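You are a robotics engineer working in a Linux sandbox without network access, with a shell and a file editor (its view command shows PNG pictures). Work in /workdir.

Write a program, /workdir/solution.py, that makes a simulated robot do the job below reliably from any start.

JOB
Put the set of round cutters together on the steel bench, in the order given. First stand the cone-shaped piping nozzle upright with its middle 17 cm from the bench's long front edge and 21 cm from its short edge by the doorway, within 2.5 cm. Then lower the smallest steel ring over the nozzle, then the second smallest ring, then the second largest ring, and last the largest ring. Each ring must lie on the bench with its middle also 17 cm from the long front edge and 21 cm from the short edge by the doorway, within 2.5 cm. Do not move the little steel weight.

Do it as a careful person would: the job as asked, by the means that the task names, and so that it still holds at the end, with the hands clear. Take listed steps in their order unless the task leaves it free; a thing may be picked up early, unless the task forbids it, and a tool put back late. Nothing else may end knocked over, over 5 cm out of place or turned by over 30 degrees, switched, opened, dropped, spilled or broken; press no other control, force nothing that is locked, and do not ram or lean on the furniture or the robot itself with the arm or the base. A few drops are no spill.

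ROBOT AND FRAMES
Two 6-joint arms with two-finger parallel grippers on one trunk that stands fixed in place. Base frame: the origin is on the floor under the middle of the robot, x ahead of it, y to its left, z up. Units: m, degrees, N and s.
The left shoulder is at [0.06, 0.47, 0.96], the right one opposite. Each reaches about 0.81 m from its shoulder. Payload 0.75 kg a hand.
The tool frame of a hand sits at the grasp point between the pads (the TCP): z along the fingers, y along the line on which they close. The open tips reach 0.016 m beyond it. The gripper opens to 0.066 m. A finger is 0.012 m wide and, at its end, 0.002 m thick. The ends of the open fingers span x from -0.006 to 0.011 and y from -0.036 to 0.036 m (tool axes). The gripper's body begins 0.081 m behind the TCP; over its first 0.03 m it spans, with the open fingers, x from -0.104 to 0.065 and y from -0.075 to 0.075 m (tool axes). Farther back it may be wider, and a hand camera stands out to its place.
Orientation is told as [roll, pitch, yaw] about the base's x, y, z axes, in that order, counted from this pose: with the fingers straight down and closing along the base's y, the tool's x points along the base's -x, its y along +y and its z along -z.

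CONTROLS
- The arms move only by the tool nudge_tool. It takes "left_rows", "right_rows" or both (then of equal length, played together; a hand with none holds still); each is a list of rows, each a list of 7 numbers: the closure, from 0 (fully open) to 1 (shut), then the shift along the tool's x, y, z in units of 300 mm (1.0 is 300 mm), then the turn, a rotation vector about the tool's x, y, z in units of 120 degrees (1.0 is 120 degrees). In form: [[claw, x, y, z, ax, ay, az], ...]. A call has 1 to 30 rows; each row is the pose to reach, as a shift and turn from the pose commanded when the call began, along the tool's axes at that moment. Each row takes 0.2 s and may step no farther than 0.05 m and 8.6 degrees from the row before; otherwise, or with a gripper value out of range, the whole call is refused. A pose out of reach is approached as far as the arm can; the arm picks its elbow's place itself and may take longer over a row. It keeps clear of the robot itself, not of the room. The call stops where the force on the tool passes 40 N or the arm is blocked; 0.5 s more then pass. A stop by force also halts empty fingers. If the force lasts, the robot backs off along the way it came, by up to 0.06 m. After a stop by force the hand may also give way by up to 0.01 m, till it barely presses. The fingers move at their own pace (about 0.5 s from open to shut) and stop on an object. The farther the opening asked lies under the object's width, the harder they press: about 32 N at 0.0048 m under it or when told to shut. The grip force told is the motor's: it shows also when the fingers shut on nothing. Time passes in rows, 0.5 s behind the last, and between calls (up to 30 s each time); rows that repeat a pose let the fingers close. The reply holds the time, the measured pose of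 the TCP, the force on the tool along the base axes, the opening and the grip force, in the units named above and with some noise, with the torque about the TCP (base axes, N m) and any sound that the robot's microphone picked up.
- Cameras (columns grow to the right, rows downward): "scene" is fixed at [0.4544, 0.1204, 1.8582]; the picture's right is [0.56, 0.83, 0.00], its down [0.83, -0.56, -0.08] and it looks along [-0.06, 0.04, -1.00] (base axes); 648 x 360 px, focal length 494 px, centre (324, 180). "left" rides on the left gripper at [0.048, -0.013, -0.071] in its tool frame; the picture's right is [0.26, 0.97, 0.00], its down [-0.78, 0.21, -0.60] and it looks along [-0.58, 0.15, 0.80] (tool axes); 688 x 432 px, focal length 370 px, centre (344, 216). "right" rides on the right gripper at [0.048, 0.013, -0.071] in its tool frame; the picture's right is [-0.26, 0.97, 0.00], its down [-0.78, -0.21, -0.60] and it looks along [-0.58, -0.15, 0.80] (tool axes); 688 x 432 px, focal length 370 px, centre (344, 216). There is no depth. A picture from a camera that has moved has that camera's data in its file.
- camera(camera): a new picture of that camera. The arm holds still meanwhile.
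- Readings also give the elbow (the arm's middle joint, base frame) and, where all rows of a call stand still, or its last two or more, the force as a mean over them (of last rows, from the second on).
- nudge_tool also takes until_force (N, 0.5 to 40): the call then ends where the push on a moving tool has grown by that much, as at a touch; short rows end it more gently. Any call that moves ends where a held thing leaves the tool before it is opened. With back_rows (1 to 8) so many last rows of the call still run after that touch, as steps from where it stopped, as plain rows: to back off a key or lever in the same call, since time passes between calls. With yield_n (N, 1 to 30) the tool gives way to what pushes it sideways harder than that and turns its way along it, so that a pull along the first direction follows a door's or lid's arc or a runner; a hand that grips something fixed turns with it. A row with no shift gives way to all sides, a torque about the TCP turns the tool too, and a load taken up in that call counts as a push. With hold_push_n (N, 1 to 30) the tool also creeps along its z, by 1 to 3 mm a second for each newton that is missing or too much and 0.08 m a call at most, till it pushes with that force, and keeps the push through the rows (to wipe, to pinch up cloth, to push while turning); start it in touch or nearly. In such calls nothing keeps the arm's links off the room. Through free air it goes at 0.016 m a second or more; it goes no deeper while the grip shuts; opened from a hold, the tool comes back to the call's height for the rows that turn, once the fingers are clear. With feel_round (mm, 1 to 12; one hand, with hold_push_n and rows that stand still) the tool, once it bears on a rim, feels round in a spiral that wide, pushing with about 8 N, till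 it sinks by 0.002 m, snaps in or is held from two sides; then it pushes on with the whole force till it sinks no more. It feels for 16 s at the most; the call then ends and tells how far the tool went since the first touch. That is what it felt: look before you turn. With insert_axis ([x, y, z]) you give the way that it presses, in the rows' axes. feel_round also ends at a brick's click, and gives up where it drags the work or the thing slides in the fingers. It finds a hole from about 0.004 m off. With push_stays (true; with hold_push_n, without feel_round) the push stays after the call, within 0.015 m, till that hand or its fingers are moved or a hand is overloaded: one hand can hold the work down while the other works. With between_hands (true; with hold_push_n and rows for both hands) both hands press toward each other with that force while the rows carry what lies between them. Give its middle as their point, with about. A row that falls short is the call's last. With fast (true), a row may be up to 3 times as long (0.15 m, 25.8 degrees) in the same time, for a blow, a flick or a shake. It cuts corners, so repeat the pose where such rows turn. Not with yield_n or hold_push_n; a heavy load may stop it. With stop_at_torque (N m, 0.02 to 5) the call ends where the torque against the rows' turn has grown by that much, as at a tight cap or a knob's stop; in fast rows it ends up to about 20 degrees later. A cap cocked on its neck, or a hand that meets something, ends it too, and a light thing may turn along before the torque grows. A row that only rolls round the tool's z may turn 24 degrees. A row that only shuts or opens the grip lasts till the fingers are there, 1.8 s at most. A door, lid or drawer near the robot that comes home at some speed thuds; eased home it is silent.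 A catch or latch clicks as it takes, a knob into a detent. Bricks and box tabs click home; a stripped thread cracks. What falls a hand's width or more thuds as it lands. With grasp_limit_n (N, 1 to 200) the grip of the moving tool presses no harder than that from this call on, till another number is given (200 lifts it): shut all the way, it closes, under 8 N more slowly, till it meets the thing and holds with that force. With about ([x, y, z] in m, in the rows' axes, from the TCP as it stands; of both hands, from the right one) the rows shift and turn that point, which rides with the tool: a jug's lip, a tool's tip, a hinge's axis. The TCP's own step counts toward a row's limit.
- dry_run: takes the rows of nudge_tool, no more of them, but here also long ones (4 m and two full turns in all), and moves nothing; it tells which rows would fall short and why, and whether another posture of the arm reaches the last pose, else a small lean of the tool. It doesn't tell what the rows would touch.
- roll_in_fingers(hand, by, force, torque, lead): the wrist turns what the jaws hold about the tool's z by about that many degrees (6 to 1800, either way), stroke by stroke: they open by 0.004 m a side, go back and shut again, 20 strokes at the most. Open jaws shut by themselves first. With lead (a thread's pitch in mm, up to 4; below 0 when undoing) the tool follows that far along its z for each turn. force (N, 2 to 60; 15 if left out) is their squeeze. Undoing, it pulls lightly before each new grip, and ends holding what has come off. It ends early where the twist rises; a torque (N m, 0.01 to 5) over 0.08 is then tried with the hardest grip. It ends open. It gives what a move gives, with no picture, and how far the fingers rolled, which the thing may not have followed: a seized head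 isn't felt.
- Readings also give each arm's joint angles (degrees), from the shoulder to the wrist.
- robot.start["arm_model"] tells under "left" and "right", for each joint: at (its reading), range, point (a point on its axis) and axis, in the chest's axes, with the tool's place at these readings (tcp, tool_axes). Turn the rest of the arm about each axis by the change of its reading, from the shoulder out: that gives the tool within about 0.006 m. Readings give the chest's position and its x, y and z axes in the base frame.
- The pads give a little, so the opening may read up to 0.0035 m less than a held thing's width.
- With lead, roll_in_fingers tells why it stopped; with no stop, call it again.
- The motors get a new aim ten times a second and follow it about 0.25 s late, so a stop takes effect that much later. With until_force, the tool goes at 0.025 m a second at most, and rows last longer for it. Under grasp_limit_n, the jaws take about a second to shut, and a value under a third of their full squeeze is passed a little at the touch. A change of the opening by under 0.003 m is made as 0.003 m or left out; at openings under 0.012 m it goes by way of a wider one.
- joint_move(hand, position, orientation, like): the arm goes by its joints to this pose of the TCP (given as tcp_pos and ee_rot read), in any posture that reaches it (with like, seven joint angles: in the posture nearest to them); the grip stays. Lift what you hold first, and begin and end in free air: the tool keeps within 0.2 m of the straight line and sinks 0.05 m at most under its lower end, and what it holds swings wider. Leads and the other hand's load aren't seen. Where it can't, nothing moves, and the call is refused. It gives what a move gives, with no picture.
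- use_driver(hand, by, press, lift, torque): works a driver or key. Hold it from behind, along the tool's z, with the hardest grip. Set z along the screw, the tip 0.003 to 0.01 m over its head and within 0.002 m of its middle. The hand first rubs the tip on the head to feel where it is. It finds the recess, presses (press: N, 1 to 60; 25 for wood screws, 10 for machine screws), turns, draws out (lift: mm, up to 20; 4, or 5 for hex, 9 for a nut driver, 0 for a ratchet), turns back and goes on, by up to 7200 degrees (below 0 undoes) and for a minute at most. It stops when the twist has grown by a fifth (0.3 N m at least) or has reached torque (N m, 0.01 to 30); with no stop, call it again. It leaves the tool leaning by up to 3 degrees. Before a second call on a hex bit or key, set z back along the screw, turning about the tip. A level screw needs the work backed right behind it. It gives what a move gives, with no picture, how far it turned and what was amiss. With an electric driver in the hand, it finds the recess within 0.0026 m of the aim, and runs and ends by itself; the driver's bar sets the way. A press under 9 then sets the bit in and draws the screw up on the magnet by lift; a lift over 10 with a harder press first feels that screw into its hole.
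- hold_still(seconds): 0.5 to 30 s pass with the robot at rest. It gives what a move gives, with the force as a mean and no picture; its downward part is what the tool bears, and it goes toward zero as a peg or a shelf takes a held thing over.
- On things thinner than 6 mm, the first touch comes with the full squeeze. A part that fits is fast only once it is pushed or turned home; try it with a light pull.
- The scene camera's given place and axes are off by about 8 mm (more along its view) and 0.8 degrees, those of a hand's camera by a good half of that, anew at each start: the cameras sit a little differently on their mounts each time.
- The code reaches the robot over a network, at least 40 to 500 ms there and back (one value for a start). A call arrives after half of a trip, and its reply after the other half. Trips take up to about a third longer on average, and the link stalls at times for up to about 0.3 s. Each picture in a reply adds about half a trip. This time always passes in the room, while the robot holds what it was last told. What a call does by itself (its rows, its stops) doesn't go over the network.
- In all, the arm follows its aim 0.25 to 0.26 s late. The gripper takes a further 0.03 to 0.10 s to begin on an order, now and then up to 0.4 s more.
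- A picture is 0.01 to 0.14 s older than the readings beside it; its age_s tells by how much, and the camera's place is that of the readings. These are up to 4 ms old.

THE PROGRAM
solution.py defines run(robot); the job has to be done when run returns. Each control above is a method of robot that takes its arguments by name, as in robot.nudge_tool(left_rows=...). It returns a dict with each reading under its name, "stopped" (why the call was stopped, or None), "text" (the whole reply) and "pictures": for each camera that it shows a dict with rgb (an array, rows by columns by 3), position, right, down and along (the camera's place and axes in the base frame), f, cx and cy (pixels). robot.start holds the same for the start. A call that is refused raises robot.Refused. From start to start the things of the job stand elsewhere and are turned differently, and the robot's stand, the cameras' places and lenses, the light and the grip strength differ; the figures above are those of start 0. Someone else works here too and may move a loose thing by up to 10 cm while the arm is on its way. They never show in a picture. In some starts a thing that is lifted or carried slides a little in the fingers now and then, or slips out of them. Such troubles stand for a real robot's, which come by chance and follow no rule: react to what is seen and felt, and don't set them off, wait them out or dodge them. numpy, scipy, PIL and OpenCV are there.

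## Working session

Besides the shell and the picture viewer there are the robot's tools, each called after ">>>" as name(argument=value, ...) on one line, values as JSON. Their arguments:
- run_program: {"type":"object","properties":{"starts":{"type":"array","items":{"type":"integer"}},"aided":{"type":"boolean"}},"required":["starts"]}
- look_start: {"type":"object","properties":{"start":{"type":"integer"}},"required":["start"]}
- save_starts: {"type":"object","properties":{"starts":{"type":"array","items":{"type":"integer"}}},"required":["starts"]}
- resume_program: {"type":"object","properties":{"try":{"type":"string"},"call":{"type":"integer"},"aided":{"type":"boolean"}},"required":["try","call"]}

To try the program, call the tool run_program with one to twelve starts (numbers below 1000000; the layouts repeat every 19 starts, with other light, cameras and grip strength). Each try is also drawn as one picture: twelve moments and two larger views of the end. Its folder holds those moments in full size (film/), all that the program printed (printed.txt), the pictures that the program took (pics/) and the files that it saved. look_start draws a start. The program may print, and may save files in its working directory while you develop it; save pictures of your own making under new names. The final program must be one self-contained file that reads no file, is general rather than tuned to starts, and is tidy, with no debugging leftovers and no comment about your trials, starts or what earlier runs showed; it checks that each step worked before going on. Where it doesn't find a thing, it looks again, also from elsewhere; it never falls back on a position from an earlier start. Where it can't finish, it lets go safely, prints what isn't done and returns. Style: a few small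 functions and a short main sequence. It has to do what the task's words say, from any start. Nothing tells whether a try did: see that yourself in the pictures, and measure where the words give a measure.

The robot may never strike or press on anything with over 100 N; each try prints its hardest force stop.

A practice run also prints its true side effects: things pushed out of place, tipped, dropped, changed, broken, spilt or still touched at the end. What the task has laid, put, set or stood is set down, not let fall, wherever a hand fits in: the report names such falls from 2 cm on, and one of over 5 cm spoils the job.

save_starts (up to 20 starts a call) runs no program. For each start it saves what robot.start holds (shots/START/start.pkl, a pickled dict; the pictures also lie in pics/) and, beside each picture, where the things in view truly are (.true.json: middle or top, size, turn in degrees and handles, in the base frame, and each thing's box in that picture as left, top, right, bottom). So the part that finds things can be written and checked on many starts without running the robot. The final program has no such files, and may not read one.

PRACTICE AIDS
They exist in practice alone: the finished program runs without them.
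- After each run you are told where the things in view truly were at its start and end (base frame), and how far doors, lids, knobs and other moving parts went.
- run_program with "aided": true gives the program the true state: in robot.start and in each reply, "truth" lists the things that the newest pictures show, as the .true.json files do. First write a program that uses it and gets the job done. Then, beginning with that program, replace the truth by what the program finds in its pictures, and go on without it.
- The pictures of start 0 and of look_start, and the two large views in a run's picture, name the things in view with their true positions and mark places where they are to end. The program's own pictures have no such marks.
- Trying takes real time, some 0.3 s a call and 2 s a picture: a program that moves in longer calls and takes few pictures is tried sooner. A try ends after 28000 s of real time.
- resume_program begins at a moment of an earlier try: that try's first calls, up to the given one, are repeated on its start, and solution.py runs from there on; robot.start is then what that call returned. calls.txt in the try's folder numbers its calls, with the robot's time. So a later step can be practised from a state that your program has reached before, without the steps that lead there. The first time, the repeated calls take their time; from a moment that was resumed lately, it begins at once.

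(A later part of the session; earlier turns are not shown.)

```bash
cd /workdir; sed -n 520,960p solution.py
```

```text
    def travel(self, pose):
        """Go to a pose, passing high over the bench."""
        self.move(aloft(self.tool), *self.way(aloft(self.tool), aloft(pose)), pose, pace=0.04)

    def park(self):
        """Go to the side of the robot, clear of the bench and of the scene camera's view."""
        place = self.shoulder * [1, 0.96, 1] + [0.18, 0, 0.13]
        pose = Pose(place, hand_axes(self.heading(place), 0))
        if np.linalg.norm(self.tool.place - place) > 0.04 and self.reading is not self.robot.start:
            self.travel(pose)
            self.adrift |= np.linalg.norm(self.tool.place - place) > 0.008
        if self.adrift:
            self.reading = self.robot.joint_move(hand=self.side, position=place.tolist(), orientation=[0, 0, self.heading(place)],
                                                 like=list(self.robot.start[f'{self.side}_joint angles']))
            self.adrift = bool(self.reading['stopped'])
            self.aim = self.told if self.adrift else pose

    def grip(self, opening, **options):
        """Open or shut the fingers on the spot."""
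        self.claw = float(np.clip(1 - opening / self.SPAN, 0, 1))
        self.send([self.aim] * 4, **options)

    def links(self):
        """Convex bodies that cover the arm."""
        elbow, wrist, _ = self.chain(self.posture(self.told))
        cube = box((-45, 45), (-45, 45), (-45, 45))
        limbs = [np.vstack([cube + elbow, cube + end]) for end in (self.shoulder, wrist)]
        return limbs + [self.tool.carry(part) for part in self.BODY + Fingers(self.opening).bodies()]

    def calibrate(self, picture):
        """Find how the hand's camera sits, from the open fingers in its picture."""
        view = View(picture)
        self.seat = find(view, Fingers(self.SPAN), self.told, (0.004, 0.005, 0.01, 0.01)).pose.inverse() @ view.camera

    def look(self):
        """A new picture from the hand, with the fingers left out."""
        view = View(self.robot.camera(camera=self.side)['pictures'][self.side], self.tool @ self.seat)
        for finger in Fingers(self.opening).bodies():
            view.block(self.tool.carry(finger), 4)
        return view

    def level_by(self, pose):
        """Correct the hand's twist by a thing that stands level; tells that thing's corrected pose."""
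        in_hand = self.tool.inverse() @ pose
        twist = self.twist + righting(pose.axes) @ yawed(self.heading(self.tool.place))
        if np.linalg.norm(twist) < np.radians(LEVEL):
            self.twist = twist
        return self.tool @ in_hand


# ---------------------------------------------------------------- the bench from above

def bench_grid(frame, xs, ys):
    return frame.carry(np.dstack([*np.meshgrid(xs, ys, indexing='ij'), np.zeros((len(xs), len(ys)))]))


def peaks(scores, size, count):
    """The cells of the highest local maxima."""
    cells = np.argwhere(scores == ndimage.maximum_filter(scores, size, mode='wrap'))
    return [tuple(cell) for cell in cells[np.argsort(-scores[tuple(cells.T)])[:count]]]


def pattern_of(shape, lean):
    """How a shape shows from above, leaning so many cells per metre of height, as layers and a window."""
    cells = np.dstack(np.mgrid[-32:33, -32:33]) @ [1, 1j] + 1e-6
    slices = [(cells - lean * (level - 0.015), (np.interp(level, shape.levels, shape.radii) - shape.wall / 2) / CELL)
              for level in np.linspace(0, shape.height, 9)]
    gaps = np.array([abs(offsets) - radius for offsets, radius in slices])
    ways = np.array([(offsets / abs(offsets)) ** 2 for offsets, _ in slices])
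    outside, inside = gaps.min(0), 1 / (1 + np.exp(gaps.min(0)))
    if shape in RINGS:
        edges = np.exp(-gaps[-1] ** 2 / 3) * ways[-1] + 0.6 * np.exp(-gaps[0] ** 2 / 3) * ways[0]
        wall, window = (outside < 0) & (gaps.max(0) > 0), outside < 5
        shine, shade = (0.5 - gaps[-1] ** 2 / 1.5) * np.exp(-gaps[-1] ** 2 / 1.5), -0.2 * (wall + inside)
    else:
        edges = 0.6 * np.exp(-outside ** 2 / 3) * np.take_along_axis(ways, gaps.argmin(0)[None], 0)[0]
        wall, window = 2 * inside, outside < 8
        shine, shade = 0 * inside, -0.15 / (1 + np.exp(outside / 2 - 1)) + (0.3 if shape is WEIGHT else -0.1) * inside
    layers = [edges.real, edges.imag, np.maximum(abs(edges), 0.4 * wall) / 2, shine, shade]
    return np.float32(np.dstack(layers) * window[..., None]), np.float32(window)


class Overhead:
    """The scene picture laid flat, as layers: edge directions, edge strength, bright lines and shade."""

    def __init__(self, view, goal=None):
        self.view, self.grid = view, bench_grid(Pose([0.086, -0.664, BENCH_Z]), np.arange(464) * CELL, np.arange(764) * CELL)
        pixels = view.pixels(self.grid + 0.015 * UP).astype(np.float32)
        grey = np.log(np.float32(view.rgb).mean(2) + 8)
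        grey = cv2.remap(grey, pixels, None, cv2.INTER_CUBIC, borderMode=cv2.BORDER_REPLICATE)
        self.seen = view.sample(view.clear, pixels) > 0
        by_x, by_y = np.gradient(cv2.GaussianBlur(grey, (0, 0), 0.6))
        (xx, xy), yy = np.gradient(by_x), np.gradient(by_y, axis=1)
        edges = (by_x + 1j * by_y) ** 2 + (xx - yy + 2j * xy) * (xx + yy)
        noise = 30 * np.percentile(abs(edges)[self.seen], 30) + 1e-6
        edges /= abs(edges) + noise
        shade = cv2.GaussianBlur(grey, (0, 0), 1) - (cv2.medianBlur(np.uint8(45 * grey), 61) + 0.5) / 45
        layers = [edges.real, edges.imag, abs(edges) / 2, -np.tanh((xx + yy) / np.sqrt(noise)) / 2, 0.4 * np.tanh(10 * shade)]
        self.layers = np.float32(np.dstack(layers) * self.seen[..., None])
        self.remoteness = 0 if goal is None else 0.4 * np.maximum(np.linalg.norm(self.grid - goal, axis=2) - 0.25, 0)

    def likeness(self, shape):
        """How much each place looks like the shape standing there."""
        scores = np.zeros(self.seen.shape)
        for row, column in 50 * np.argwhere(self.seen[32:-32, 32:-32].reshape(8, 50, 14, 50).any((1, 3))):
            ray = self.grid[row + 57, column + 57] - self.view.camera.place
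            pattern, window = pattern_of(shape, -ray[:2] @ [1, 1j] / ray[2] / CELL)
            tile = self.layers[row:row + 114, column:column + 114]
            match = sum(cv2.matchTemplate(tile[..., k], pattern[..., k], cv2.TM_CCORR) for k in range(5))
            power = cv2.matchTemplate((tile ** 2).sum(2), window, cv2.TM_CCORR)
            whole = (pattern ** 2).sum(2)
            shown = cv2.matchTemplate(np.float32(self.seen[row:row + 114, column:column + 114]), whole, cv2.TM_CCORR)
            scores[row + 32:row + 82, column + 32:column + 82] = match / np.sqrt((power + 3) * (0.7 * shown + 0.3 * whole.sum()))
        return scores

    def keep(self, cells):
        """Leave out all but these cells."""
        self.seen &= cells
        self.layers *= self.seen[..., None]

    def leave_out(self, shape, place):
        ray = place - self.view.camera.place
        for level in (-0.015, shape.height - 0.015):
            self.keep(np.linalg.norm(self.grid - place + level * (ray / ray[2] - UP), axis=2) > shape.radius + 0.004)

    def clutter(self, spread):
        return cv2.GaussianBlur(2 * self.layers[..., 2], (0, 0), spread / CELL)

    def rings(self, rings):
        """The places of those of the rings that are seen, each on a spot of its own, the surest first."""
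        if not rings:
            return {}
        scores = np.array([self.likeness(ring) * self.seen - self.remoteness for ring in rings])
        spots = [np.s_[row - 6:row + 7, column - 6:column + 7] for row, column in peaks(scores.max(0), 35, 6)]
        table = np.array([[score[spot].max(initial=0) for spot in spots] for score in scores])
        pairs = sorted(zip(*linear_sum_assignment(table, maximize=True)), key=lambda pair: -table[pair])
        return {rings[k]: self.grid[spots[at]][peaks(scores[k][spots[at]], 1, 1)[0]] for k, at in pairs if table[k, at] > 0.36}

    def traces(self, ring):
        """The places that look faintly like a ring, the most like it first."""
        scores = self.likeness(ring) * self.seen - self.remoteness
        return [self.grid[cell] for cell in peaks(scores, 35, 2) if scores[cell] > 0.28]

    def arrivals(self, earlier):
        """The places where something lies that an earlier picture did not show."""
        gain = (self.clutter(0.012) - earlier.clutter(0.012)) * ndimage.minimum_filter(earlier.seen, 25) - self.remoteness
        return [self.grid[cell] for cell in peaks(gain, 35, 2) if gain[cell] > 0.2]

    def nearest(self, shape, place):
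        """Where the shape most likely stands, close to a place."""
        scores = self.likeness(shape) - (np.linalg.norm(self.grid - place, axis=2) / 0.08) ** 2
        return self.grid[np.unravel_index(scores.argmax(), scores.shape)]

    def small_things(self):
        """The places of small lone things, the most like the nozzle first."""
        nozzle, weight = self.likeness(NOZZLE), self.likeness(WEIGHT)
        scores = (np.maximum(nozzle, weight) - np.maximum(self.clutter(0.035) - 0.2, 0)) * self.seen - self.remoteness
        cells = [cell for cell in peaks(scores, 21, 5) if scores[cell] > 0.38]
        return [self.grid[cell] for cell in sorted(cells, key=lambda cell: 0.5 * weight[cell] - nozzle[cell] - scores[cell] / 2)]

    def free_places(self):
        room = ndimage.distance_transform_edt(self.seen & (self.clutter(0.004) < 0.3)) * CELL
        return self.grid[::15, ::15][room[::15, ::15] > 0.045]


def level_slopes(view, grid):
    """The slopes of brightness and of tint along a grid's two directions, and what of the grid is in sight."""
    pixels = view.pixels(grid)
    colours = np.log(view.sample(np.float32(view.rgb), pixels) + 8)
    seen = cv2.erode(view.sample(view.clear, pixels), np.ones((5, 5))) > 0
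    slopes = []
    for layer, blur in ((colours.mean(2), 0.6), (colours[..., 0] - colours[..., 2], 1.0)):
        by_x, by_y = np.gradient(cv2.GaussianBlur(layer, (0, 0), blur))
        size = np.hypot(by_x, by_y)
        slopes.append(seen * (by_x + 1j * by_y) / np.hypot(size, 4 * np.percentile(size[seen], 30) + 0.01))
    return np.complex64(np.dstack(slopes)), np.float32(seen)


def first_lines(slopes, seen):
    """For a line from each cell along its row: how surely it is a long edge with no other close inside it."""
    def along(cells):
        return cv2.blur(cells, (130, 1), anchor=(0, 0), borderType=cv2.BORDER_CONSTANT)
    strength = np.abs(cv2.blur(slopes, (15, 1))).max(2)
    crest = strength >= cv2.dilate(strength, np.ones((3, 1)))
    edge = cv2.dilate(np.clip(4 * strength - 1, 0, 1) * crest, np.ones((3, 1)))
    support = along(edge * seen) / (along(seen) + 0.1)
    sure = np.clip((support - 0.35) / 0.3, 0, 1)
    return sure - np.roll(cv2.dilate(sure, np.ones((50, 1)), anchor=(0, 0)), -4, 0) + support


def corner_at(view, places, yaw):
    """The best corner whose short edge runs at this yaw: near the robot, and with these places on it."""
    frame, steps = Pose(np.median(places, axis=0), yawed(yaw)), np.arange(-0.45, 0.35, 0.0025)
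    grid = bench_grid(frame, steps, steps)
    slopes, seen = level_slopes(view, grid)
    front, side = first_lines(slopes.real, seen), first_lines(slopes.imag.swapaxes(0, 1), seen.T).T
    lines = 0.7 * np.minimum(front, side) + 0.15 * (front + side)
    held = sum(np.outer(steps < x, steps < y) for x, y, _ in frame.local(places))
    scores = lines + 0.2 * held - np.hypot(grid[..., 0], grid[..., 1])
    cell = np.unravel_index(scores.argmax(), scores.shape)
    return scores[cell] * (lines[cell] > 1), yaw, Pose(grid[cell], frame.axes)


def find_corner(view):
    """The near corner of the bench that the rings lie on, with x along the short edge and y along the front edge."""
    places = np.array(list(Overhead(view).rings(RINGS).values()))
    if not len(places):
        raise Trouble('no ring is seen from above')
    _, yaw, _ = max(corner_at(view, places, yaw) for yaw in np.arange(-134, 45, 2))
    score, _, corner = max(corner_at(view, places, yaw + change) for change in np.arange(-2, 2.1, 0.5))
    if score <= 0:
        raise Trouble("the bench's corner is not seen")
    return corner


def find_bowl(view, corner):
    """The place of the mixing bowl, or None."""
    guesses = bench_grid(corner, [0.2, 0.45], [0.2, 0.45]).reshape(-1, 3)
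    seen = max((find(view, BOWL, Pose(guess), (0.08, 0.001, 0.01, 0.01), 3) for guess in guesses),
               key=lambda sighting: sighting.score)
    return seen.pose.place if seen.score > 0.1 else None


class Survey:
    """What lies where on the bench, given how it looked at first and the things that have been put together."""

    def __init__(self, view, first_view, corner, placed):
        self.goal, self.placed = corner.carry([FROM_FRONT, FROM_SIDE, 0]), list(placed)
        top, loose = Overhead(view, self.goal), [ring for ring in RINGS if ring not in placed]
        top.keep((corner.local(top.grid)[..., :2] > 0.008).all(2))
        self.nest = top.nearest(placed[-1], self.goal) if placed else self.goal
        self.things = [(shape, self.nest) for shape in placed]
        bowl = find_bowl(view, corner)
        self.things += [] if bowl is None else [(BOWL, bowl)]
        for shape, place in self.things:
            top.leave_out(shape, place)
        self.rings = top.rings(loose)
        for ring, place in self.rings.items():
            top.leave_out(ring, place)
        self.small, self.faint = top.small_things(), top.traces(loose[0]) if loose else []
        self.new = top.arrivals(Overhead(first_view))
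        self.things += list(self.rings.items()) + [(NOZZLE, place) for place in self.small]
        free = [place for place in top.free_places() if 0.09 < apart(place, self.goal) < 0.18]
        self.free = free[::len(free) // 10 + 1]

    def places_of(self, shape):
        """Where a shape may be, the likeliest place first."""
        if shape is NOZZLE:
            return self.small + self.new
        return [place for ring, place in self.rings.items() if ring is shape] + self.new + self.faint

    def allows(self, shape, pose):
        """Whether a shape can be at a pose: someone may have shifted it since, but a fallen one shows from above."""
        shown = any(apart(shape.middle(pose), place) < 0.045 for place in self.places_of(shape) + [self.nest])
        return shown or lean(pose.axes) < LEVEL

    def is_home(self, pose):
        """Whether a ring at this pose lies flat on the bench round the things that were put together."""
        return bool(self.placed and np.linalg.norm(pose.place - self.nest) < 0.02 and lean(pose.axes) < LEVEL)

    def in_way_of(self, shape):
        """A loose ring that leaves no room for a shape at the nest, or None."""
        return next((ring for ring, place in self.rings.items()
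                     if ring is not shape and apart(place, self.nest) < ring.radius + shape.radius + 0.012), None)

    def others(self, shape, start, nest=True):
        """All things but the one that lies at the start, with or without those of the nest."""
        return [(other, place) for other, place in self.things
                if (nest if place is self.nest else other is not shape or apart(place, start) > 0.03)]


# ---------------------------------------------------------------- planning

def is_wide(shape):
    """Rings too wide for the hand are pinched by their wall."""
    return 2 * shape.radius > Arm.SPAN - 0.006


def gape(shape):
    """How far the fingers open to take a shape."""
    return 0.028 if is_wide(shape) else min(Arm.SPAN, 2 * shape.radius + 0.018)


def hold_of(shape, tilt, side):
    """The pose of a gripped thing in the tool's axes; the cone is met by the middle of the fingers' ends, not by a corner."""
    axes = hand_axes(0, tilt)
    if is_wide(shape):
        return Pose([0, side * (shape.radius - shape.wall / 2), shape.height - 0.008] - axes @ [0.004, 0, 0.016], axes).inverse()
    back = np.interp(tilt, (-55, -30, 30, 55), (0, -0.004, 0.004, 0)) if shape is NOZZLE else 0
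    return Pose([-back, 0, 0.02] - axes @ [0.004, 0, 0.009], axes).inverse()


def holding(hold, pose, axes):
    """The tool pose, near these axes, that has a held thing at a pose, whatever its spin."""
    trim = np.cross((axes @ hold.axes)[:, 2], pose.axes[:, 2])
    axes = turn(unit(trim) * np.interp(np.linalg.norm(trim), (0.035, 0.22, 0.23), (0, 0.2, 0))) @ axes
    return Pose(pose.place - axes @ hold.place, axes)


def hover(place, axes):
    """A tool pose from which the hand's camera sees a place on the bench well."""
    pose = Pose(place + 0.015 * UP, axes) @ Pose([0.03, 0, -0.09])
    return pose.moved(UP * max(0, place[2] + 0.085 - pose.place[2]))


def hand_parts(opening):
    return np.array(Arm.BODY + [part for finger in Fingers.BOXES for part in Fingers(opening).both(finger)])


def clearance(tool, parts, points):
    """How near the hand comes to any of the points on its way in; its fingertips may come nearer to the bench than its body."""
    local = tool.local(points)[:, None]
    gaps = np.maximum(np.maximum(parts.min(1) - [0, 0, 0.08] - local, local - parts.max(1)), 0)
    heights = tool.carry(parts)[..., 2].min(1) - BENCH_Z
    return min(np.sqrt((gaps ** 2).sum(2).min()), heights[:len(Arm.BODY)].min() - 0.004, heights.min() + 0.012)


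def stances(arms, shape, pose, things):
    """For each arm, tilt and side of the grip: the hand's ways to hold a thing at a pose, as (strain, spin, axes)."""
    points = np.vstack([other.skin(Pose(place)) for other, place in things if apart(place, pose.place) < 0.25] + [UP])
    parts, place, floor = hand_parts(gape(shape)), below(shape.middle(pose)), shape.bottom(pose) - 0.006
    leaning = Pose(pose.place, turn(-righting(pose.axes)))
    frames = [leaning @ Pose(np.zeros(3), yawed(bearing(pose.axes[:, 2]) + yaw)) for yaw in range(0, 360, 10)]
    ways = {}
    for tilt, side in itertools.product(range(-155, 156, 5), (1, -1) if is_wide(shape) else (0,)):
        grip = hold_of(shape, tilt, side).inverse()
        tools = [tool for tool in (frame @ grip for frame in frames)
                 if tool.axes[2, 0] < 0.72 and tool.axes[2, 2] < -0.49 and tool.carry(parts)[..., 2].min() > floor]
        for arm, tool in itertools.product(arms, tools):
            looking = hover(place, tool.axes)
            strain = arm.strain(tool.moved(0.05 * UP), aloft(tool), aloft(looking))
            if strain < np.inf and clearance(looking, parts, points) > 0.008:
                closeness = max(0, 1 - clearance(tool, parts, points) / 0.016)
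                strain += 12 * closeness ** 2 + 30 * closeness ** 8
                ways.setdefault((arm, tilt, side), []).append((strain, arm.posture(tool) @ [1, 0, 0, 0, 0, -1], tool.axes))
    return {way: sorted(choices, key=lambda choice: choice[0])[:8] for way, choices in ways.items()}


def blindness(arm, tilt, side):
    """How badly the hand's camera sees the nest through a ring that is held in this way."""
    behind_finger = side == {'left': -1, 'right': 1}[arm.side]
    return min(12, (max(0, tilt + (25 if behind_finger else 10)) / 10) ** 2) + 1.5 * behind_finger


class Plan:
    """The easiest way to carry a shape from one pose to another in one grip; a fallen thing may be stood up aslant."""

    def __init__(self, shape, start, taking, end, putting, nests):
        self.shape, self.start, self.end, self.nests, self.strain = shape, start, end, nests, np.inf
        threads = nests and shape in RINGS
        slants = (0, 20, -20) if lean(start.axes) > 60 > lean(end.axes) and not threads else (0,)
        for ((arm, tilt, side), takes), slant in itertools.product(taking.items(), slants):
            extra = blindness(arm, tilt, side) * threads + abs(slant) / 10
            for take, put in itertools.product(takes, putting.get((arm, tilt + slant, side), [])):
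                strain = take[0] + put[0] + extra + ((take[1] - put[1]) / 120) ** 2
                if strain < self.strain and abs(take[1] - put[1]) < 170:
                    self.strain, self.arm, self.tilt, self.side = strain, arm, tilt, side
                    self.taking, self.putting = take[2], put[2]
        self.effort = self.strain + 2 + 5 * apart(start.place, end.place)


def stopovers(survey, shape, start):
    """Poses in which a thing may be put down on its way: upright, or if it has fallen also lying another way."""
    poses = [Pose(place) for place in survey.free]
    if lean(start.axes) > 60:
        places = [below(shape.middle(start))] + sorted(survey.free, key=lambda place: place[0])[:6:2]
        poses += [shape.resting(place, lean(start.axes), heading) for place in places for heading in range(0, 360, 40)]
    return poses


def wary(ways, failures):
    """The ways to hold a thing, with more strain on those that are like a plan that failed."""
    def doubt(arm, tilt, side):
        return sum(0.3 + 0.5 * (abs(tilt - plan.tilt) < 10 and side == plan.side) for plan in failures if plan.arm is arm)
    return {way: [(strain + doubt(*way), *rest) for strain, *rest in choices] for way, choices in ways.items()}


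def plan_move(arms, survey, shape, start, aside, failures):
    """A plan that takes a thing to the nest, or to a free place if it is to go aside or has to change grips there."""
    things, nest = survey.others(shape, start.place), Pose(survey.nest)
    taking = wary(stances(arms, shape, start, things), [plan for plan in failures if plan.shape is shape])
    putting = stances(arms, shape, nest, survey.others(shape, start.place, nest=False))
    direct = Plan(shape, start, taking, nest, putting, True)
    choices = [(np.inf if aside else direct.strain, direct)]
    if taking and choices[0][0] > 8:
        stops = [(stop, stances(arms, shape, stop, things)) for stop in stopovers(survey, shape, start)]
        rest = [Plan(shape, *stop, nest, putting, True).strain for stop in stops]
        hops = np.array([[Plan(shape, *stop, *other, False).effort if other is not stop else 0 for other in stops] for stop in stops])
        for _ in range(2 * bool(stops)):
            rest = (hops + rest).min(1)
        firsts = [Plan(shape, start, taking, *stop, False) for stop in stops]
        choices += [(first.effort + more, first) for first, more in zip(firsts, rest)]
    cost, plan = min(choices, key=lambda choice: choice[0])
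    if cost == np.inf:
        raise Trouble(f'the {shape.name} is out of reach')
    return plan


def plan_push(arms, survey):
    """How a hand stands beside the nest to push it toward the goal: the arm, the nest's pose to it, its axes, the way it pushes."""
    halo = Shape('halo', [(1000 * (survey.placed[-1].radius + ROOM_TO_PUSH), level) for level in (0, 30)])
    nest, way, choices = Pose(survey.nest), unit(survey.goal - survey.nest), []
    for (arm, tilt, side), ways in stances(arms, halo, nest, survey.others(halo, nest.place, nest=False)).items():
        hold = hold_of(halo, tilt, side)
        for strain, _, axes in ways:
            inward = axes[:, 1] * np.sign(hold.place[1])
            if inward @ way > 0.4 and strain < 15:
                choices.append((strain + 30 * (1 - inward @ way), arm, hold, axes, inward))
    if not choices:
        raise Trouble('the hand cannot get behind the rings to push them back')
    return min(choices, key=lambda choice: choice[0])[1:]


# ---------------------------------------------------------------- looking with the hand

# How far off a guess may be: metres level and upward, and degrees of lean.
ANYWHERE, ROUGH, NEAR, CLOSE = (0.03, 0.008, 10), (0.016, 0.011, 3), (0.007, 0.004, 2), (0.003, 0.003, 1.5)
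ON_BENCH, FLAT, BESIDE, NUDGED = (0.016, 0.005, 1), (0.016, 0.003, 1), (0.004, 0.0005, 0.1), (0.0015, 0.001, 0.1)
HELD, SLID, HOME, DROPPED = (0.003, 0.003, 3), (0.005, 0.005, 10), (0.006, 0.0015, 0.7), (0.02, 0.003, 7)


def sighting(view, shape, guess, doubt):
    return find(view, shape, guess, (*doubt, 20 if shape is NOZZLE else 0.01))


def sight(view, shape, guess, doubt, share=0.15, support=0.45):
    """The pose of a shape near a guess, or None if the picture does not show it there."""
    seen = sighting(view, shape, guess, doubt)
    plain = seen.support > support and seen.share > share
    return seen.pose if plain and abs(seen.pose.place[2] - guess.place[2]) < 0.002 + 2 * doubt[1] else None


def sight_again(view, shape, guess):
    """Find a shape once more from close by; reflections on the nozzle may have made it seem smaller and farther off."""
    if shape is NOZZLE:
        nearer = guess.moved(0.01 * unit(view.camera.place - guess.place))
        guess = max(guess, nearer, key=lambda pose: sighting(view, shape, pose, CLOSE).score)
    return sight(view, shape, guess, CLOSE)


def nested(shape):
```

```bash
cd /workdir; sed -n 960,1380p solution.py
```

```text
def nested(shape):
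    """A shape as it shows in the nest."""
    return shape if shape is NOZZLE else Nest([(shape, Pose(np.zeros(3)))])


def is_false_nozzle(view, pose):
    """Whether what was taken for the nozzle looks more like the weight or the flank of a ring."""
    spot = Pose(NOZZLE.middle(pose) * [1, 1, 0] + UP * NOZZLE.bottom(pose))
    support = sighting(view, NOZZLE, pose, CLOSE).support
    rivals = [(shape, sight(view, shape, spot, ROUGH if shape in RINGS else NEAR, 0.5, support))
              for shape in [WEIGHT] + RINGS * int(support < 0.7)]
    return any(rival and apart(rival.place, spot.place) < shape.radius + 0.004 for shape, rival in rivals)


def is_false_ring(view, ring, pose):
    """Whether what was taken for a ring looks more like a smaller one that lies nearer, or a larger one farther off."""
    ray = pose.carry(UP * ring.height) - view.camera.place
    supports = {other: sighting(view, other, pose.moved(ray * (other.radius / ring.radius - 1)), HELD).support
                for other in RINGS[:RINGS.index(ring) + 2]}
    return max(supports.values()) > supports[ring] + 0.035


def ways_to_lie(shape, place):
    return [Pose(place)] + [shape.resting(place, leaning, heading) for leaning in shape.leanings for heading in range(0, 360, 30)]


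def likeliest(sightings):
    """The pose of the best sighting, or None if none is plain."""
    plain = [seen for seen in sightings if seen.score > 0.25 and seen.share > 0.5]
    return max(plain, key=lambda seen: seen.score).pose if plain else None


def seek(view, shape, place):
    """The pose of a shape on the bench about a place, however it has come to lie, or None."""
    sightings = [sighting(view, shape, guess, ANYWHERE) for guess in ways_to_lie(shape, place)]
    return likeliest(seen for seen in sightings if abs(shape.bottom(seen.pose) - place[2]) < 0.02)


def seek_at_nest(view, ring, place):
    """The pose of a ring that lies round the nest, on it or beside it, or None."""
    def is_borne(pose):
        most = NOZZLE.height if apart(ring.middle(pose), place) < ring.radius + 0.005 else 0.008
        return -0.005 < ring.bottom(pose) - place[2] < most
    home = sighting(view, nested(ring), Pose(place), HOME)
    guesses = ways_to_lie(ring, place) + [Pose(place + ring.height * UP)] if home.support < 0.75 else []
    sightings = [home] + [sighting(view, ring, guess, DROPPED) for guess in guesses]
    return likeliest(seen for seen in sightings if is_borne(seen.pose))


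def views_of(arm, place, axes):
    """Pictures of a place on the bench, from one side and then from another."""
    for shift in ([0, 0, 0], [0.012, 0.025, -0.04]):
        arm.travel(hover(place, axes) @ Pose(shift))
        yield arm.look()


def inspect(arm, shape, expected, axes):
    """Find a shape where it is expected or near there; tells its pose as the arm has it, or None."""
    guess = expected.moved(arm.offset)
    place = below(shape.middle(guess)) + arm.offset[2] * UP
    for view in views_of(arm, place, axes):
        pose = sight(view, shape, guess, ROUGH, 0.5) or seek(view, shape, place)
        if pose and not (is_false_nozzle(view, pose) if shape is NOZZLE else is_false_ring(view, shape, pose)):
            return arm.level_by(pose)
    return None


def read_nest(arm, placed, place, axes):
    """Look at the things that were put together; tells the pose of each one that is there, from the outermost in."""
    best, doubts = {}, (FLAT if placed[-1] in RINGS else ON_BENCH, ON_BENCH)
    for view, doubt in zip(views_of(arm, place + arm.offset, axes), doubts):
        found, guess = {}, Pose(place + arm.offset)
        for shape in placed[::-1]:
            pose = sight(view, nested(shape), guess, BESIDE if found else doubt, 0.15 if found else 0.5)
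            if pose:
                found[shape] = guess = pose
                view.screens.append((shape, pose))
            elif not found:
                break
        best = max(best, found, key=len)
        if len(best) == len(placed):
            break
    return best


def follow_nest(view, found, doubt):
    """Find the nest again, first as a whole and then its outermost thing by itself; tells the new poses."""
    outer, before = next(iter(found.items()))
    parts = [(shape, before.inverse() @ pose) for shape, pose in found.items()]
    whole = sight(view, Nest(parts), before, doubt, 0.1)
    if whole is None:
        raise Trouble('the nest is not seen through the ring in the hand')
    return {shape: whole @ at for shape, at in parts} | {outer: sight(view, nested(outer), whole, NUDGED) or whole}


# ---------------------------------------------------------------- handling

class Carry:
    """One thing on its way in one hand."""
    OVER_RINGS, OVER_TIP = 0.04, NOZZLE.height + 0.014
    LIGHT, FIRM = 7, 200  # newtons of grip; a hard squeeze can shoot the cone out of the fingers
    PARTED = 0.014  # the opening that lets go of a pinched wall

    def __init__(self, plan, others):
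        self.plan, self.arm, self.shape, self.axes = plan, plan.arm, plan.shape, plan.putting
        self.hold, self.origin, self.height = hold_of(plan.shape, plan.tilt, plan.side), None, self.OVER_RINGS
        if any(other is NOZZLE and off_path(place, plan.start.place, plan.end.place) < plan.shape.radius + 0.02
               for other, place in others):
            self.height = self.OVER_TIP

    @property
    def pose(self):
        return self.arm.tool @ self.hold

    def at(self, pose, height=0.0, axes=None):
        """The tool pose that has the thing so high over a pose."""
        return holding(self.hold, pose.moved(height * UP), self.axes if axes is None else axes)

    def grasp(self, pose):
        """The tool pose that grips the thing at a pose, with the fingertips off the bench."""
        tool = self.at(pose, 0, self.plan.taking)
        room = tool.carry(hand_parts(gape(self.shape)))[..., 2].min() - self.shape.bottom(pose)
        return tool.moved(UP * max(0, 0.001 - room))

    def take(self, pose):
        """Grip the thing that was seen at a pose, and lift it."""
        arm, shape = self.arm, self.shape
        arm.grip(gape(shape))
        arm.travel(self.grasp(pose) @ Pose([0, 0, -0.045]))
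        arm.settle(self.grasp(pose) @ Pose([0, 0, -0.03]), within=0.003)
        pose = sight_again(arm.look(), shape, pose)
        if pose is None:
            raise Trouble(f'the {shape.name} is no longer where it was')
        arm.settle(self.grasp(pose), within=0.002)
        arm.grip(0, grasp_limit_n=self.LIGHT if shape is NOZZLE else self.FIRM)
        if not self.gripped():
            raise Trouble(f'the fingers did not get the {shape.name}')
        self.origin, self.hold = pose, arm.tool.inverse() @ pose
        arm.move(arm.tool.moved(self.height * UP), pace=0.015)

    def gripped(self):
        """Whether the fingers stand as far apart as the thing is thick; once it is lifted, it may have slid."""
        width = 2 * self.shape.radius
        least = width * 0.8 - 0.01 if self.origin or self.shape is NOZZLE else width - 0.008
        least, most = (0.0005, 0.007) if is_wide(self.shape) else (least, width + 0.003)
        return least < self.arm.opening < most

    def check(self):
        """See how the thing sits in the fingers; tells the picture."""
        view = self.arm.look()
        held, slid = (sighting(view, self.shape, self.pose, doubt) for doubt in (HELD, SLID))
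        seen = slid if slid.score > held.score + 0.025 else held
        if seen.support < 0.3 or not self.gripped():
            raise Trouble(f'the {self.shape.name} is not seen in the hand')
        self.hold = self.arm.tool.inverse() @ seen.pose
        view.screens.append((self.shape, seen.pose))
        return view

    def sink(self, tool):
        """Go down to a tool pose in short steps; tells whether nothing bore the thing on the way."""
        left, before = self.arm.tool.place[2] - tool.place[2], np.inf
        while 0.0025 < left < before - 0.002:
            self.arm.move(tool.moved(UP * max(0, left - 0.005)), pace=0.005)
            left, before = self.arm.tool.place[2] - tool.place[2], left
        return left < 0.005

    def touch_down(self):
        """Sink straight down till the bench bears the thing."""
        if self.sink(self.arm.tool.moved(-0.04 * UP)):
            raise Trouble(f'the {self.shape.name} finds no support')

    def set_down(self, pose):
        """Carry the thing to a pose and set it on the bench."""
        self.arm.move(*self.arm.way(self.arm.tool, self.at(pose, self.height)))
        self.check()
        self.arm.settle(self.at(pose, 0.016), within=0.002)
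        self.touch_down()

    def bring_over(self, nest, inner):
        """Carry a ring up to the nest, and then over the nozzle's tip."""
        short = nest.moved((self.shape.radius + inner.radius + 0.01) * unit(self.origin.place - nest.place))
        self.arm.move(*self.arm.way(self.arm.tool, self.at(short, self.height)), self.at(short, self.OVER_TIP))
        self.check()
        self.arm.move(self.at(short, self.OVER_TIP), self.at(nest, self.OVER_TIP), pace=0.015)

    def look_through(self, found, doubt):
        """See the ring and, through it, the things of the nest; tells their poses."""
        found = follow_nest(self.check(), found, doubt)
        if lean(next(iter(found.values())).axes.T @ self.pose.axes) > LEVEL:
            raise Trouble(f'the {self.shape.name} has turned in the fingers')
        return found

    def thread(self, rim, found):
        """Sink a ring past a rim, a pinched one till the fingertips are just above that; tells whether it went, and level."""
        tool = self.at(rim, -0.02)
        if is_wide(self.shape):
            tool = tool.moved(UP * (rim.place[2] + 0.004 - tool.carry(Fingers.BOXES[0])[:, 2].min()))
        if not self.sink(tool):
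            return False
        view = self.arm.look()
        view.screens += found.items()
        return lean((sight(view, self.shape, self.pose, SLID, support=0.65) or rim).axes) < LEVEL

    def shed(self):
        """Let a pinched ring sink home; if the fingers then still find its wall, a fingertip is wedged between the rings."""
        for _ in range(3):
            self.arm.grip(self.PARTED)
            self.arm.grip(0)
            if not self.gripped():
                return
            self.arm.move(self.arm.tool.moved(0.004 * UP), pace=0.005)
        raise Trouble(f'the {self.shape.name} does not leave the fingers')

    def lower_over(self, found):
        """Lower a ring round the nest, again and a little turned and aside if it catches; tells where the nest then is."""
        inner = next(iter(found))
        self.bring_over(found[inner], inner)
        for count in range(7):
            found = self.look_through(found, NEAR)
            self.sink(self.at(found[inner], inner.height + 0.008))
            found = self.look_through(found, CLOSE)
            if self.thread(found[inner].moved(yawed(144 * count) @ [0.0004 * count, 0, inner.height]), found):
                (self.shed if is_wide(self.shape) else self.touch_down)()
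                return found[inner].place
            turned = yawed((12, -12, 0)[count % 3]) @ self.plan.putting
            self.axes = turned if self.arm.strain(self.at(found[inner], 0, turned)) < np.inf else self.plan.putting
            self.arm.move(self.at(found[inner], self.OVER_TIP), pace=0.015)
        raise Trouble(f'the {self.shape.name} does not go over the {inner.name}')

    def put_away(self):
        """Set the thing where it came from, or aside if it did not stand there, as long as the fingers have it."""
        if self.origin and self.gripped():
            pose, axes = (self.origin, self.plan.taking) if self.plan.nests else (self.plan.end.moved(self.arm.offset), None)
            raised = self.arm.tool.moved(UP * max(0, self.OVER_TIP + pose.place[2] - self.pose.place[2]))
            self.arm.move(raised, *self.arm.way(raised, self.at(pose, self.OVER_TIP, axes)), self.at(pose, 0.02, axes), pace=0.015)
            self.touch_down()

    def let_go(self):
        self.arm.grip(max(self.arm.opening, self.PARTED if is_wide(self.shape) else gape(self.shape)))
        self.arm.move(self.arm.tool @ Pose([0, 0, -0.05]), pace=0.015)
        self.arm.grip(Arm.SPAN)


# ---------------------------------------------------------------- the job

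class Job:
    """What has been put together so far, and where the other things were last seen or looked for in vain."""

    def __init__(self, robot):
        self.robot, self.first_view, self.corner, self.viewpoint = robot, None, None, None
        self.placed, self.in_place, self.failed = [], [], []
        self.arms = [Arm(robot, side) for side in ('left', 'right')]
        self.unused, self.last, self.misses, self.slack = set(self.arms), {}, [], 0.008
        for arm in self.arms:
            arm.calibrate(robot.start['pictures'][arm.side])

    def survey(self):
        """Park the arms and look at the bench from above."""
        for arm in self.arms:
            arm.park()
        view = View(self.robot.camera(camera='scene')['pictures']['scene'])
        for link in self.arms[0].links() + self.arms[1].links():
            view.block(link, 2)
        self.corner, self.first_view = self.corner or find_corner(view), self.first_view or view
        return Survey(view, self.first_view, self.corner, self.placed)

    def lead(self, survey, shape):
        """The most likely pose of a shape among those that were searched least; where the hand keeps failing comes later."""
        last = self.last.get(shape, Pose(survey.goal))
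        spots = [Pose(place) for place in survey.places_of(shape)]
        near = [spot for spot in spots if apart(spot.place, last.place) < 0.12 or shape not in self.last]
        round_about = [Pose(below(last.place) + yawed(yaw) @ [far, 0, 0]) for far in (0.08, 0.18) for yaw in range(0, 360, 60)]
        poses = near[:2 * (lean(last.axes) < LEVEL)] + [last] + near + spots
        poses.sort(key=lambda pose: sum(apart(pose.place, plan.start.place) < 0.03 for plan in self.failed) // 2)
        poses += [pose for pose in round_about if (self.corner.local(pose.place)[:2] > 0.02).all()]
        return min(poses, key=lambda pose: sum(apart(pose.place, miss) < 0.015 for miss in self.misses))

    def align(self, arm, offset):
        """Note how far an arm's readings lie from the picture from above; an arm not used so far is taken to be alike."""
        self.unused -= {arm}
        for each in self.unused | {arm}:
            each.offset = offset

    def locate(self, survey, shape, aside):
        """Find a shape with a hand's camera; tells the plan for it and its pose as that arm has it."""
        expected = self.lead(survey, shape)
        self.misses.append(expected.place)
        for _ in range(3):
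            on_nest = bool(self.placed) and apart(shape.middle(expected), survey.nest) < shape.radius + self.placed[-1].radius
            plan = plan_move(self.arms, survey, shape, expected, aside or on_nest, self.failed)
            arm = plan.arm
            next(other for other in self.arms if other is not arm).park()
            pose = inspect(arm, shape, expected, plan.taking)
            if pose is None or not survey.allows(shape, pose.moved(-arm.offset)):
                break
            if not on_nest:
                self.align(arm, np.r_[arm.offset[:2], shape.bottom(pose) - BENCH_Z])
            seen = self.last[shape] = pose.moved(-arm.offset)
            alike = lean(expected.axes.T @ seen.axes) < LEVEL
            surveyed = any(np.array_equal(expected.place, place) for place in survey.places_of(shape))
            if alike and np.linalg.norm(seen.place - expected.place) < 0.022:
                self.align(arm, pose.place - expected.place if surveyed else arm.offset)
                self.misses.clear()
                return plan, pose
            if alike and surveyed and not self.placed and np.linalg.norm(pose.place - expected.place) < 0.055:
                self.align(arm, pose.place - expected.place)
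                self.misses.clear()
                raise Trouble(f'the cameras differ on the place of the {shape.name}; looking again')
            expected = seen
        raise Trouble(f'the {shape.name} is not where it seemed to be')

    def check_nest(self, survey):
        """See that all that was placed still lies together; tells the pose of each, from the outermost in."""
        arm, axes = self.viewpoint
        found = read_nest(arm, self.placed, survey.nest, axes)
        if not found or len(self.placed) == 2 > len(found):
            lost = self.placed[0 if found else -1]
            self.placed, self.last[lost] = ORDER[:ORDER.index(lost)], Pose(survey.nest)
            raise Trouble(f'the {lost.name} is not in its place')
        self.align(arm, found[self.placed[-1]].place - survey.nest)
        return found

    def review(self, survey):
        """Note which of the things that were put together lie in their place."""
        found, (arm, _) = self.check_nest(survey), self.viewpoint
        self.in_place = [shape for shape, pose in found.items() if apart(pose.place - arm.offset, survey.goal) < TOLERANCE]

    def confirm(self, survey, ring):
        """See how a ring lies that was let go at the nest, and count it as placed if it lies round that."""
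        arm, axes = self.viewpoint
        place = survey.nest + arm.offset
        pose = next(filter(None, (seek_at_nest(view, ring, place) for view in views_of(arm, place, axes))), None)
        if pose:
            self.last[ring] = pose.moved(-arm.offset)
            self.placed += [ring] * survey.is_home(self.last[ring])

    def move(self, survey, plan, pose):
        """Take a thing that was seen at a pose to where the plan has it end."""
        shape, found = plan.shape, None
        if plan.nests:
            self.viewpoint = plan.arm, plan.putting
            found = self.check_nest(survey) if self.placed else None
        carry = Carry(plan, survey.others(shape, plan.start.place, not plan.nests))
        try:
            carry.take(pose)
            if found:
                survey.nest = below(carry.lower_over(found) - plan.arm.offset)
            else:
                carry.set_down(plan.end.moved(plan.arm.offset))
                self.placed += [shape] * plan.nests
        except Trouble:
            self.failed.append(plan)
            carry.put_away()
            raise
        finally:
            if carry.origin:
                self.last[shape] = Pose(below(shape.middle(carry.pose) - plan.arm.offset))
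            carry.let_go()
            if found and apart(self.last[shape].place, survey.nest) < 0.06:
                self.confirm(survey, shape)

    def push_home(self, survey):
        """Push the outermost ring, and so all that is in it, toward the goal with the back of a finger."""
        arm, hold, axes, inward = plan_push([arm for arm in self.arms if arm not in self.unused], survey)
        self.viewpoint = arm, axes
        tool = holding(hold, Pose(self.check_nest(survey)[self.placed[-1]].place), axes)
        stroke = ROOM_TO_PUSH - 0.002 + min(0.03, inward @ (survey.goal - survey.nest))
        try:
            arm.grip(0)
            arm.travel(tool.moved(0.03 * UP))
            arm.settle(tool, within=0.003)
            arm.move(tool.moved(stroke * inward), tool, pace=0.005)
        finally:
            arm.move(aloft(arm.tool))
            arm.grip(Arm.SPAN)

    def step(self):
        """Look at the bench and do the next thing that is to do."""
        survey = self.survey()
        astray = apart(survey.nest, survey.goal)
        if self.placed == [NOZZLE] and astray > self.slack:
            self.placed, self.slack = [], self.slack + 0.002
        elif astray > self.slack + 0.006:
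            self.slack += 0.002
            self.push_home(survey)
        elif self.placed == ORDER:
            self.review(survey)
        else:
            due = ORDER[len(self.placed)]
            shape = survey.in_way_of(due) or due
            plan, pose = self.locate(survey, shape, shape is not due)
            if shape is due and survey.is_home(pose.moved(-plan.arm.offset)):
                self.placed.append(shape)
            else:
                self.move(survey, plan, pose)


def attempt(robot, action):
    """Do something and tell of any trouble on the way."""
    try:
        action()
    except (Trouble, robot.Refused) as trouble:
        print(f'Trouble: {trouble}')


def run(robot):
    job, furthest, in_vain = Job(robot), 0, 0
    while len(job.in_place) < len(ORDER) and in_vain < PATIENCE:
        attempt(robot, job.step)
        in_vain = 0 if len(job.placed) > furthest else in_vain + 1
        furthest = max(furthest, len(job.placed))
    for _ in ORDER:
        if job.placed and not job.in_place:
            attempt(robot, lambda: job.review(job.survey()))
    for arm in job.arms:
        attempt(robot, arm.park)
    missing = [shape.name for shape in ORDER if shape not in job.in_place]
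    print(f'Not done. Not seen in place: {", ".join(missing)}.' if missing else 'Done.')
```

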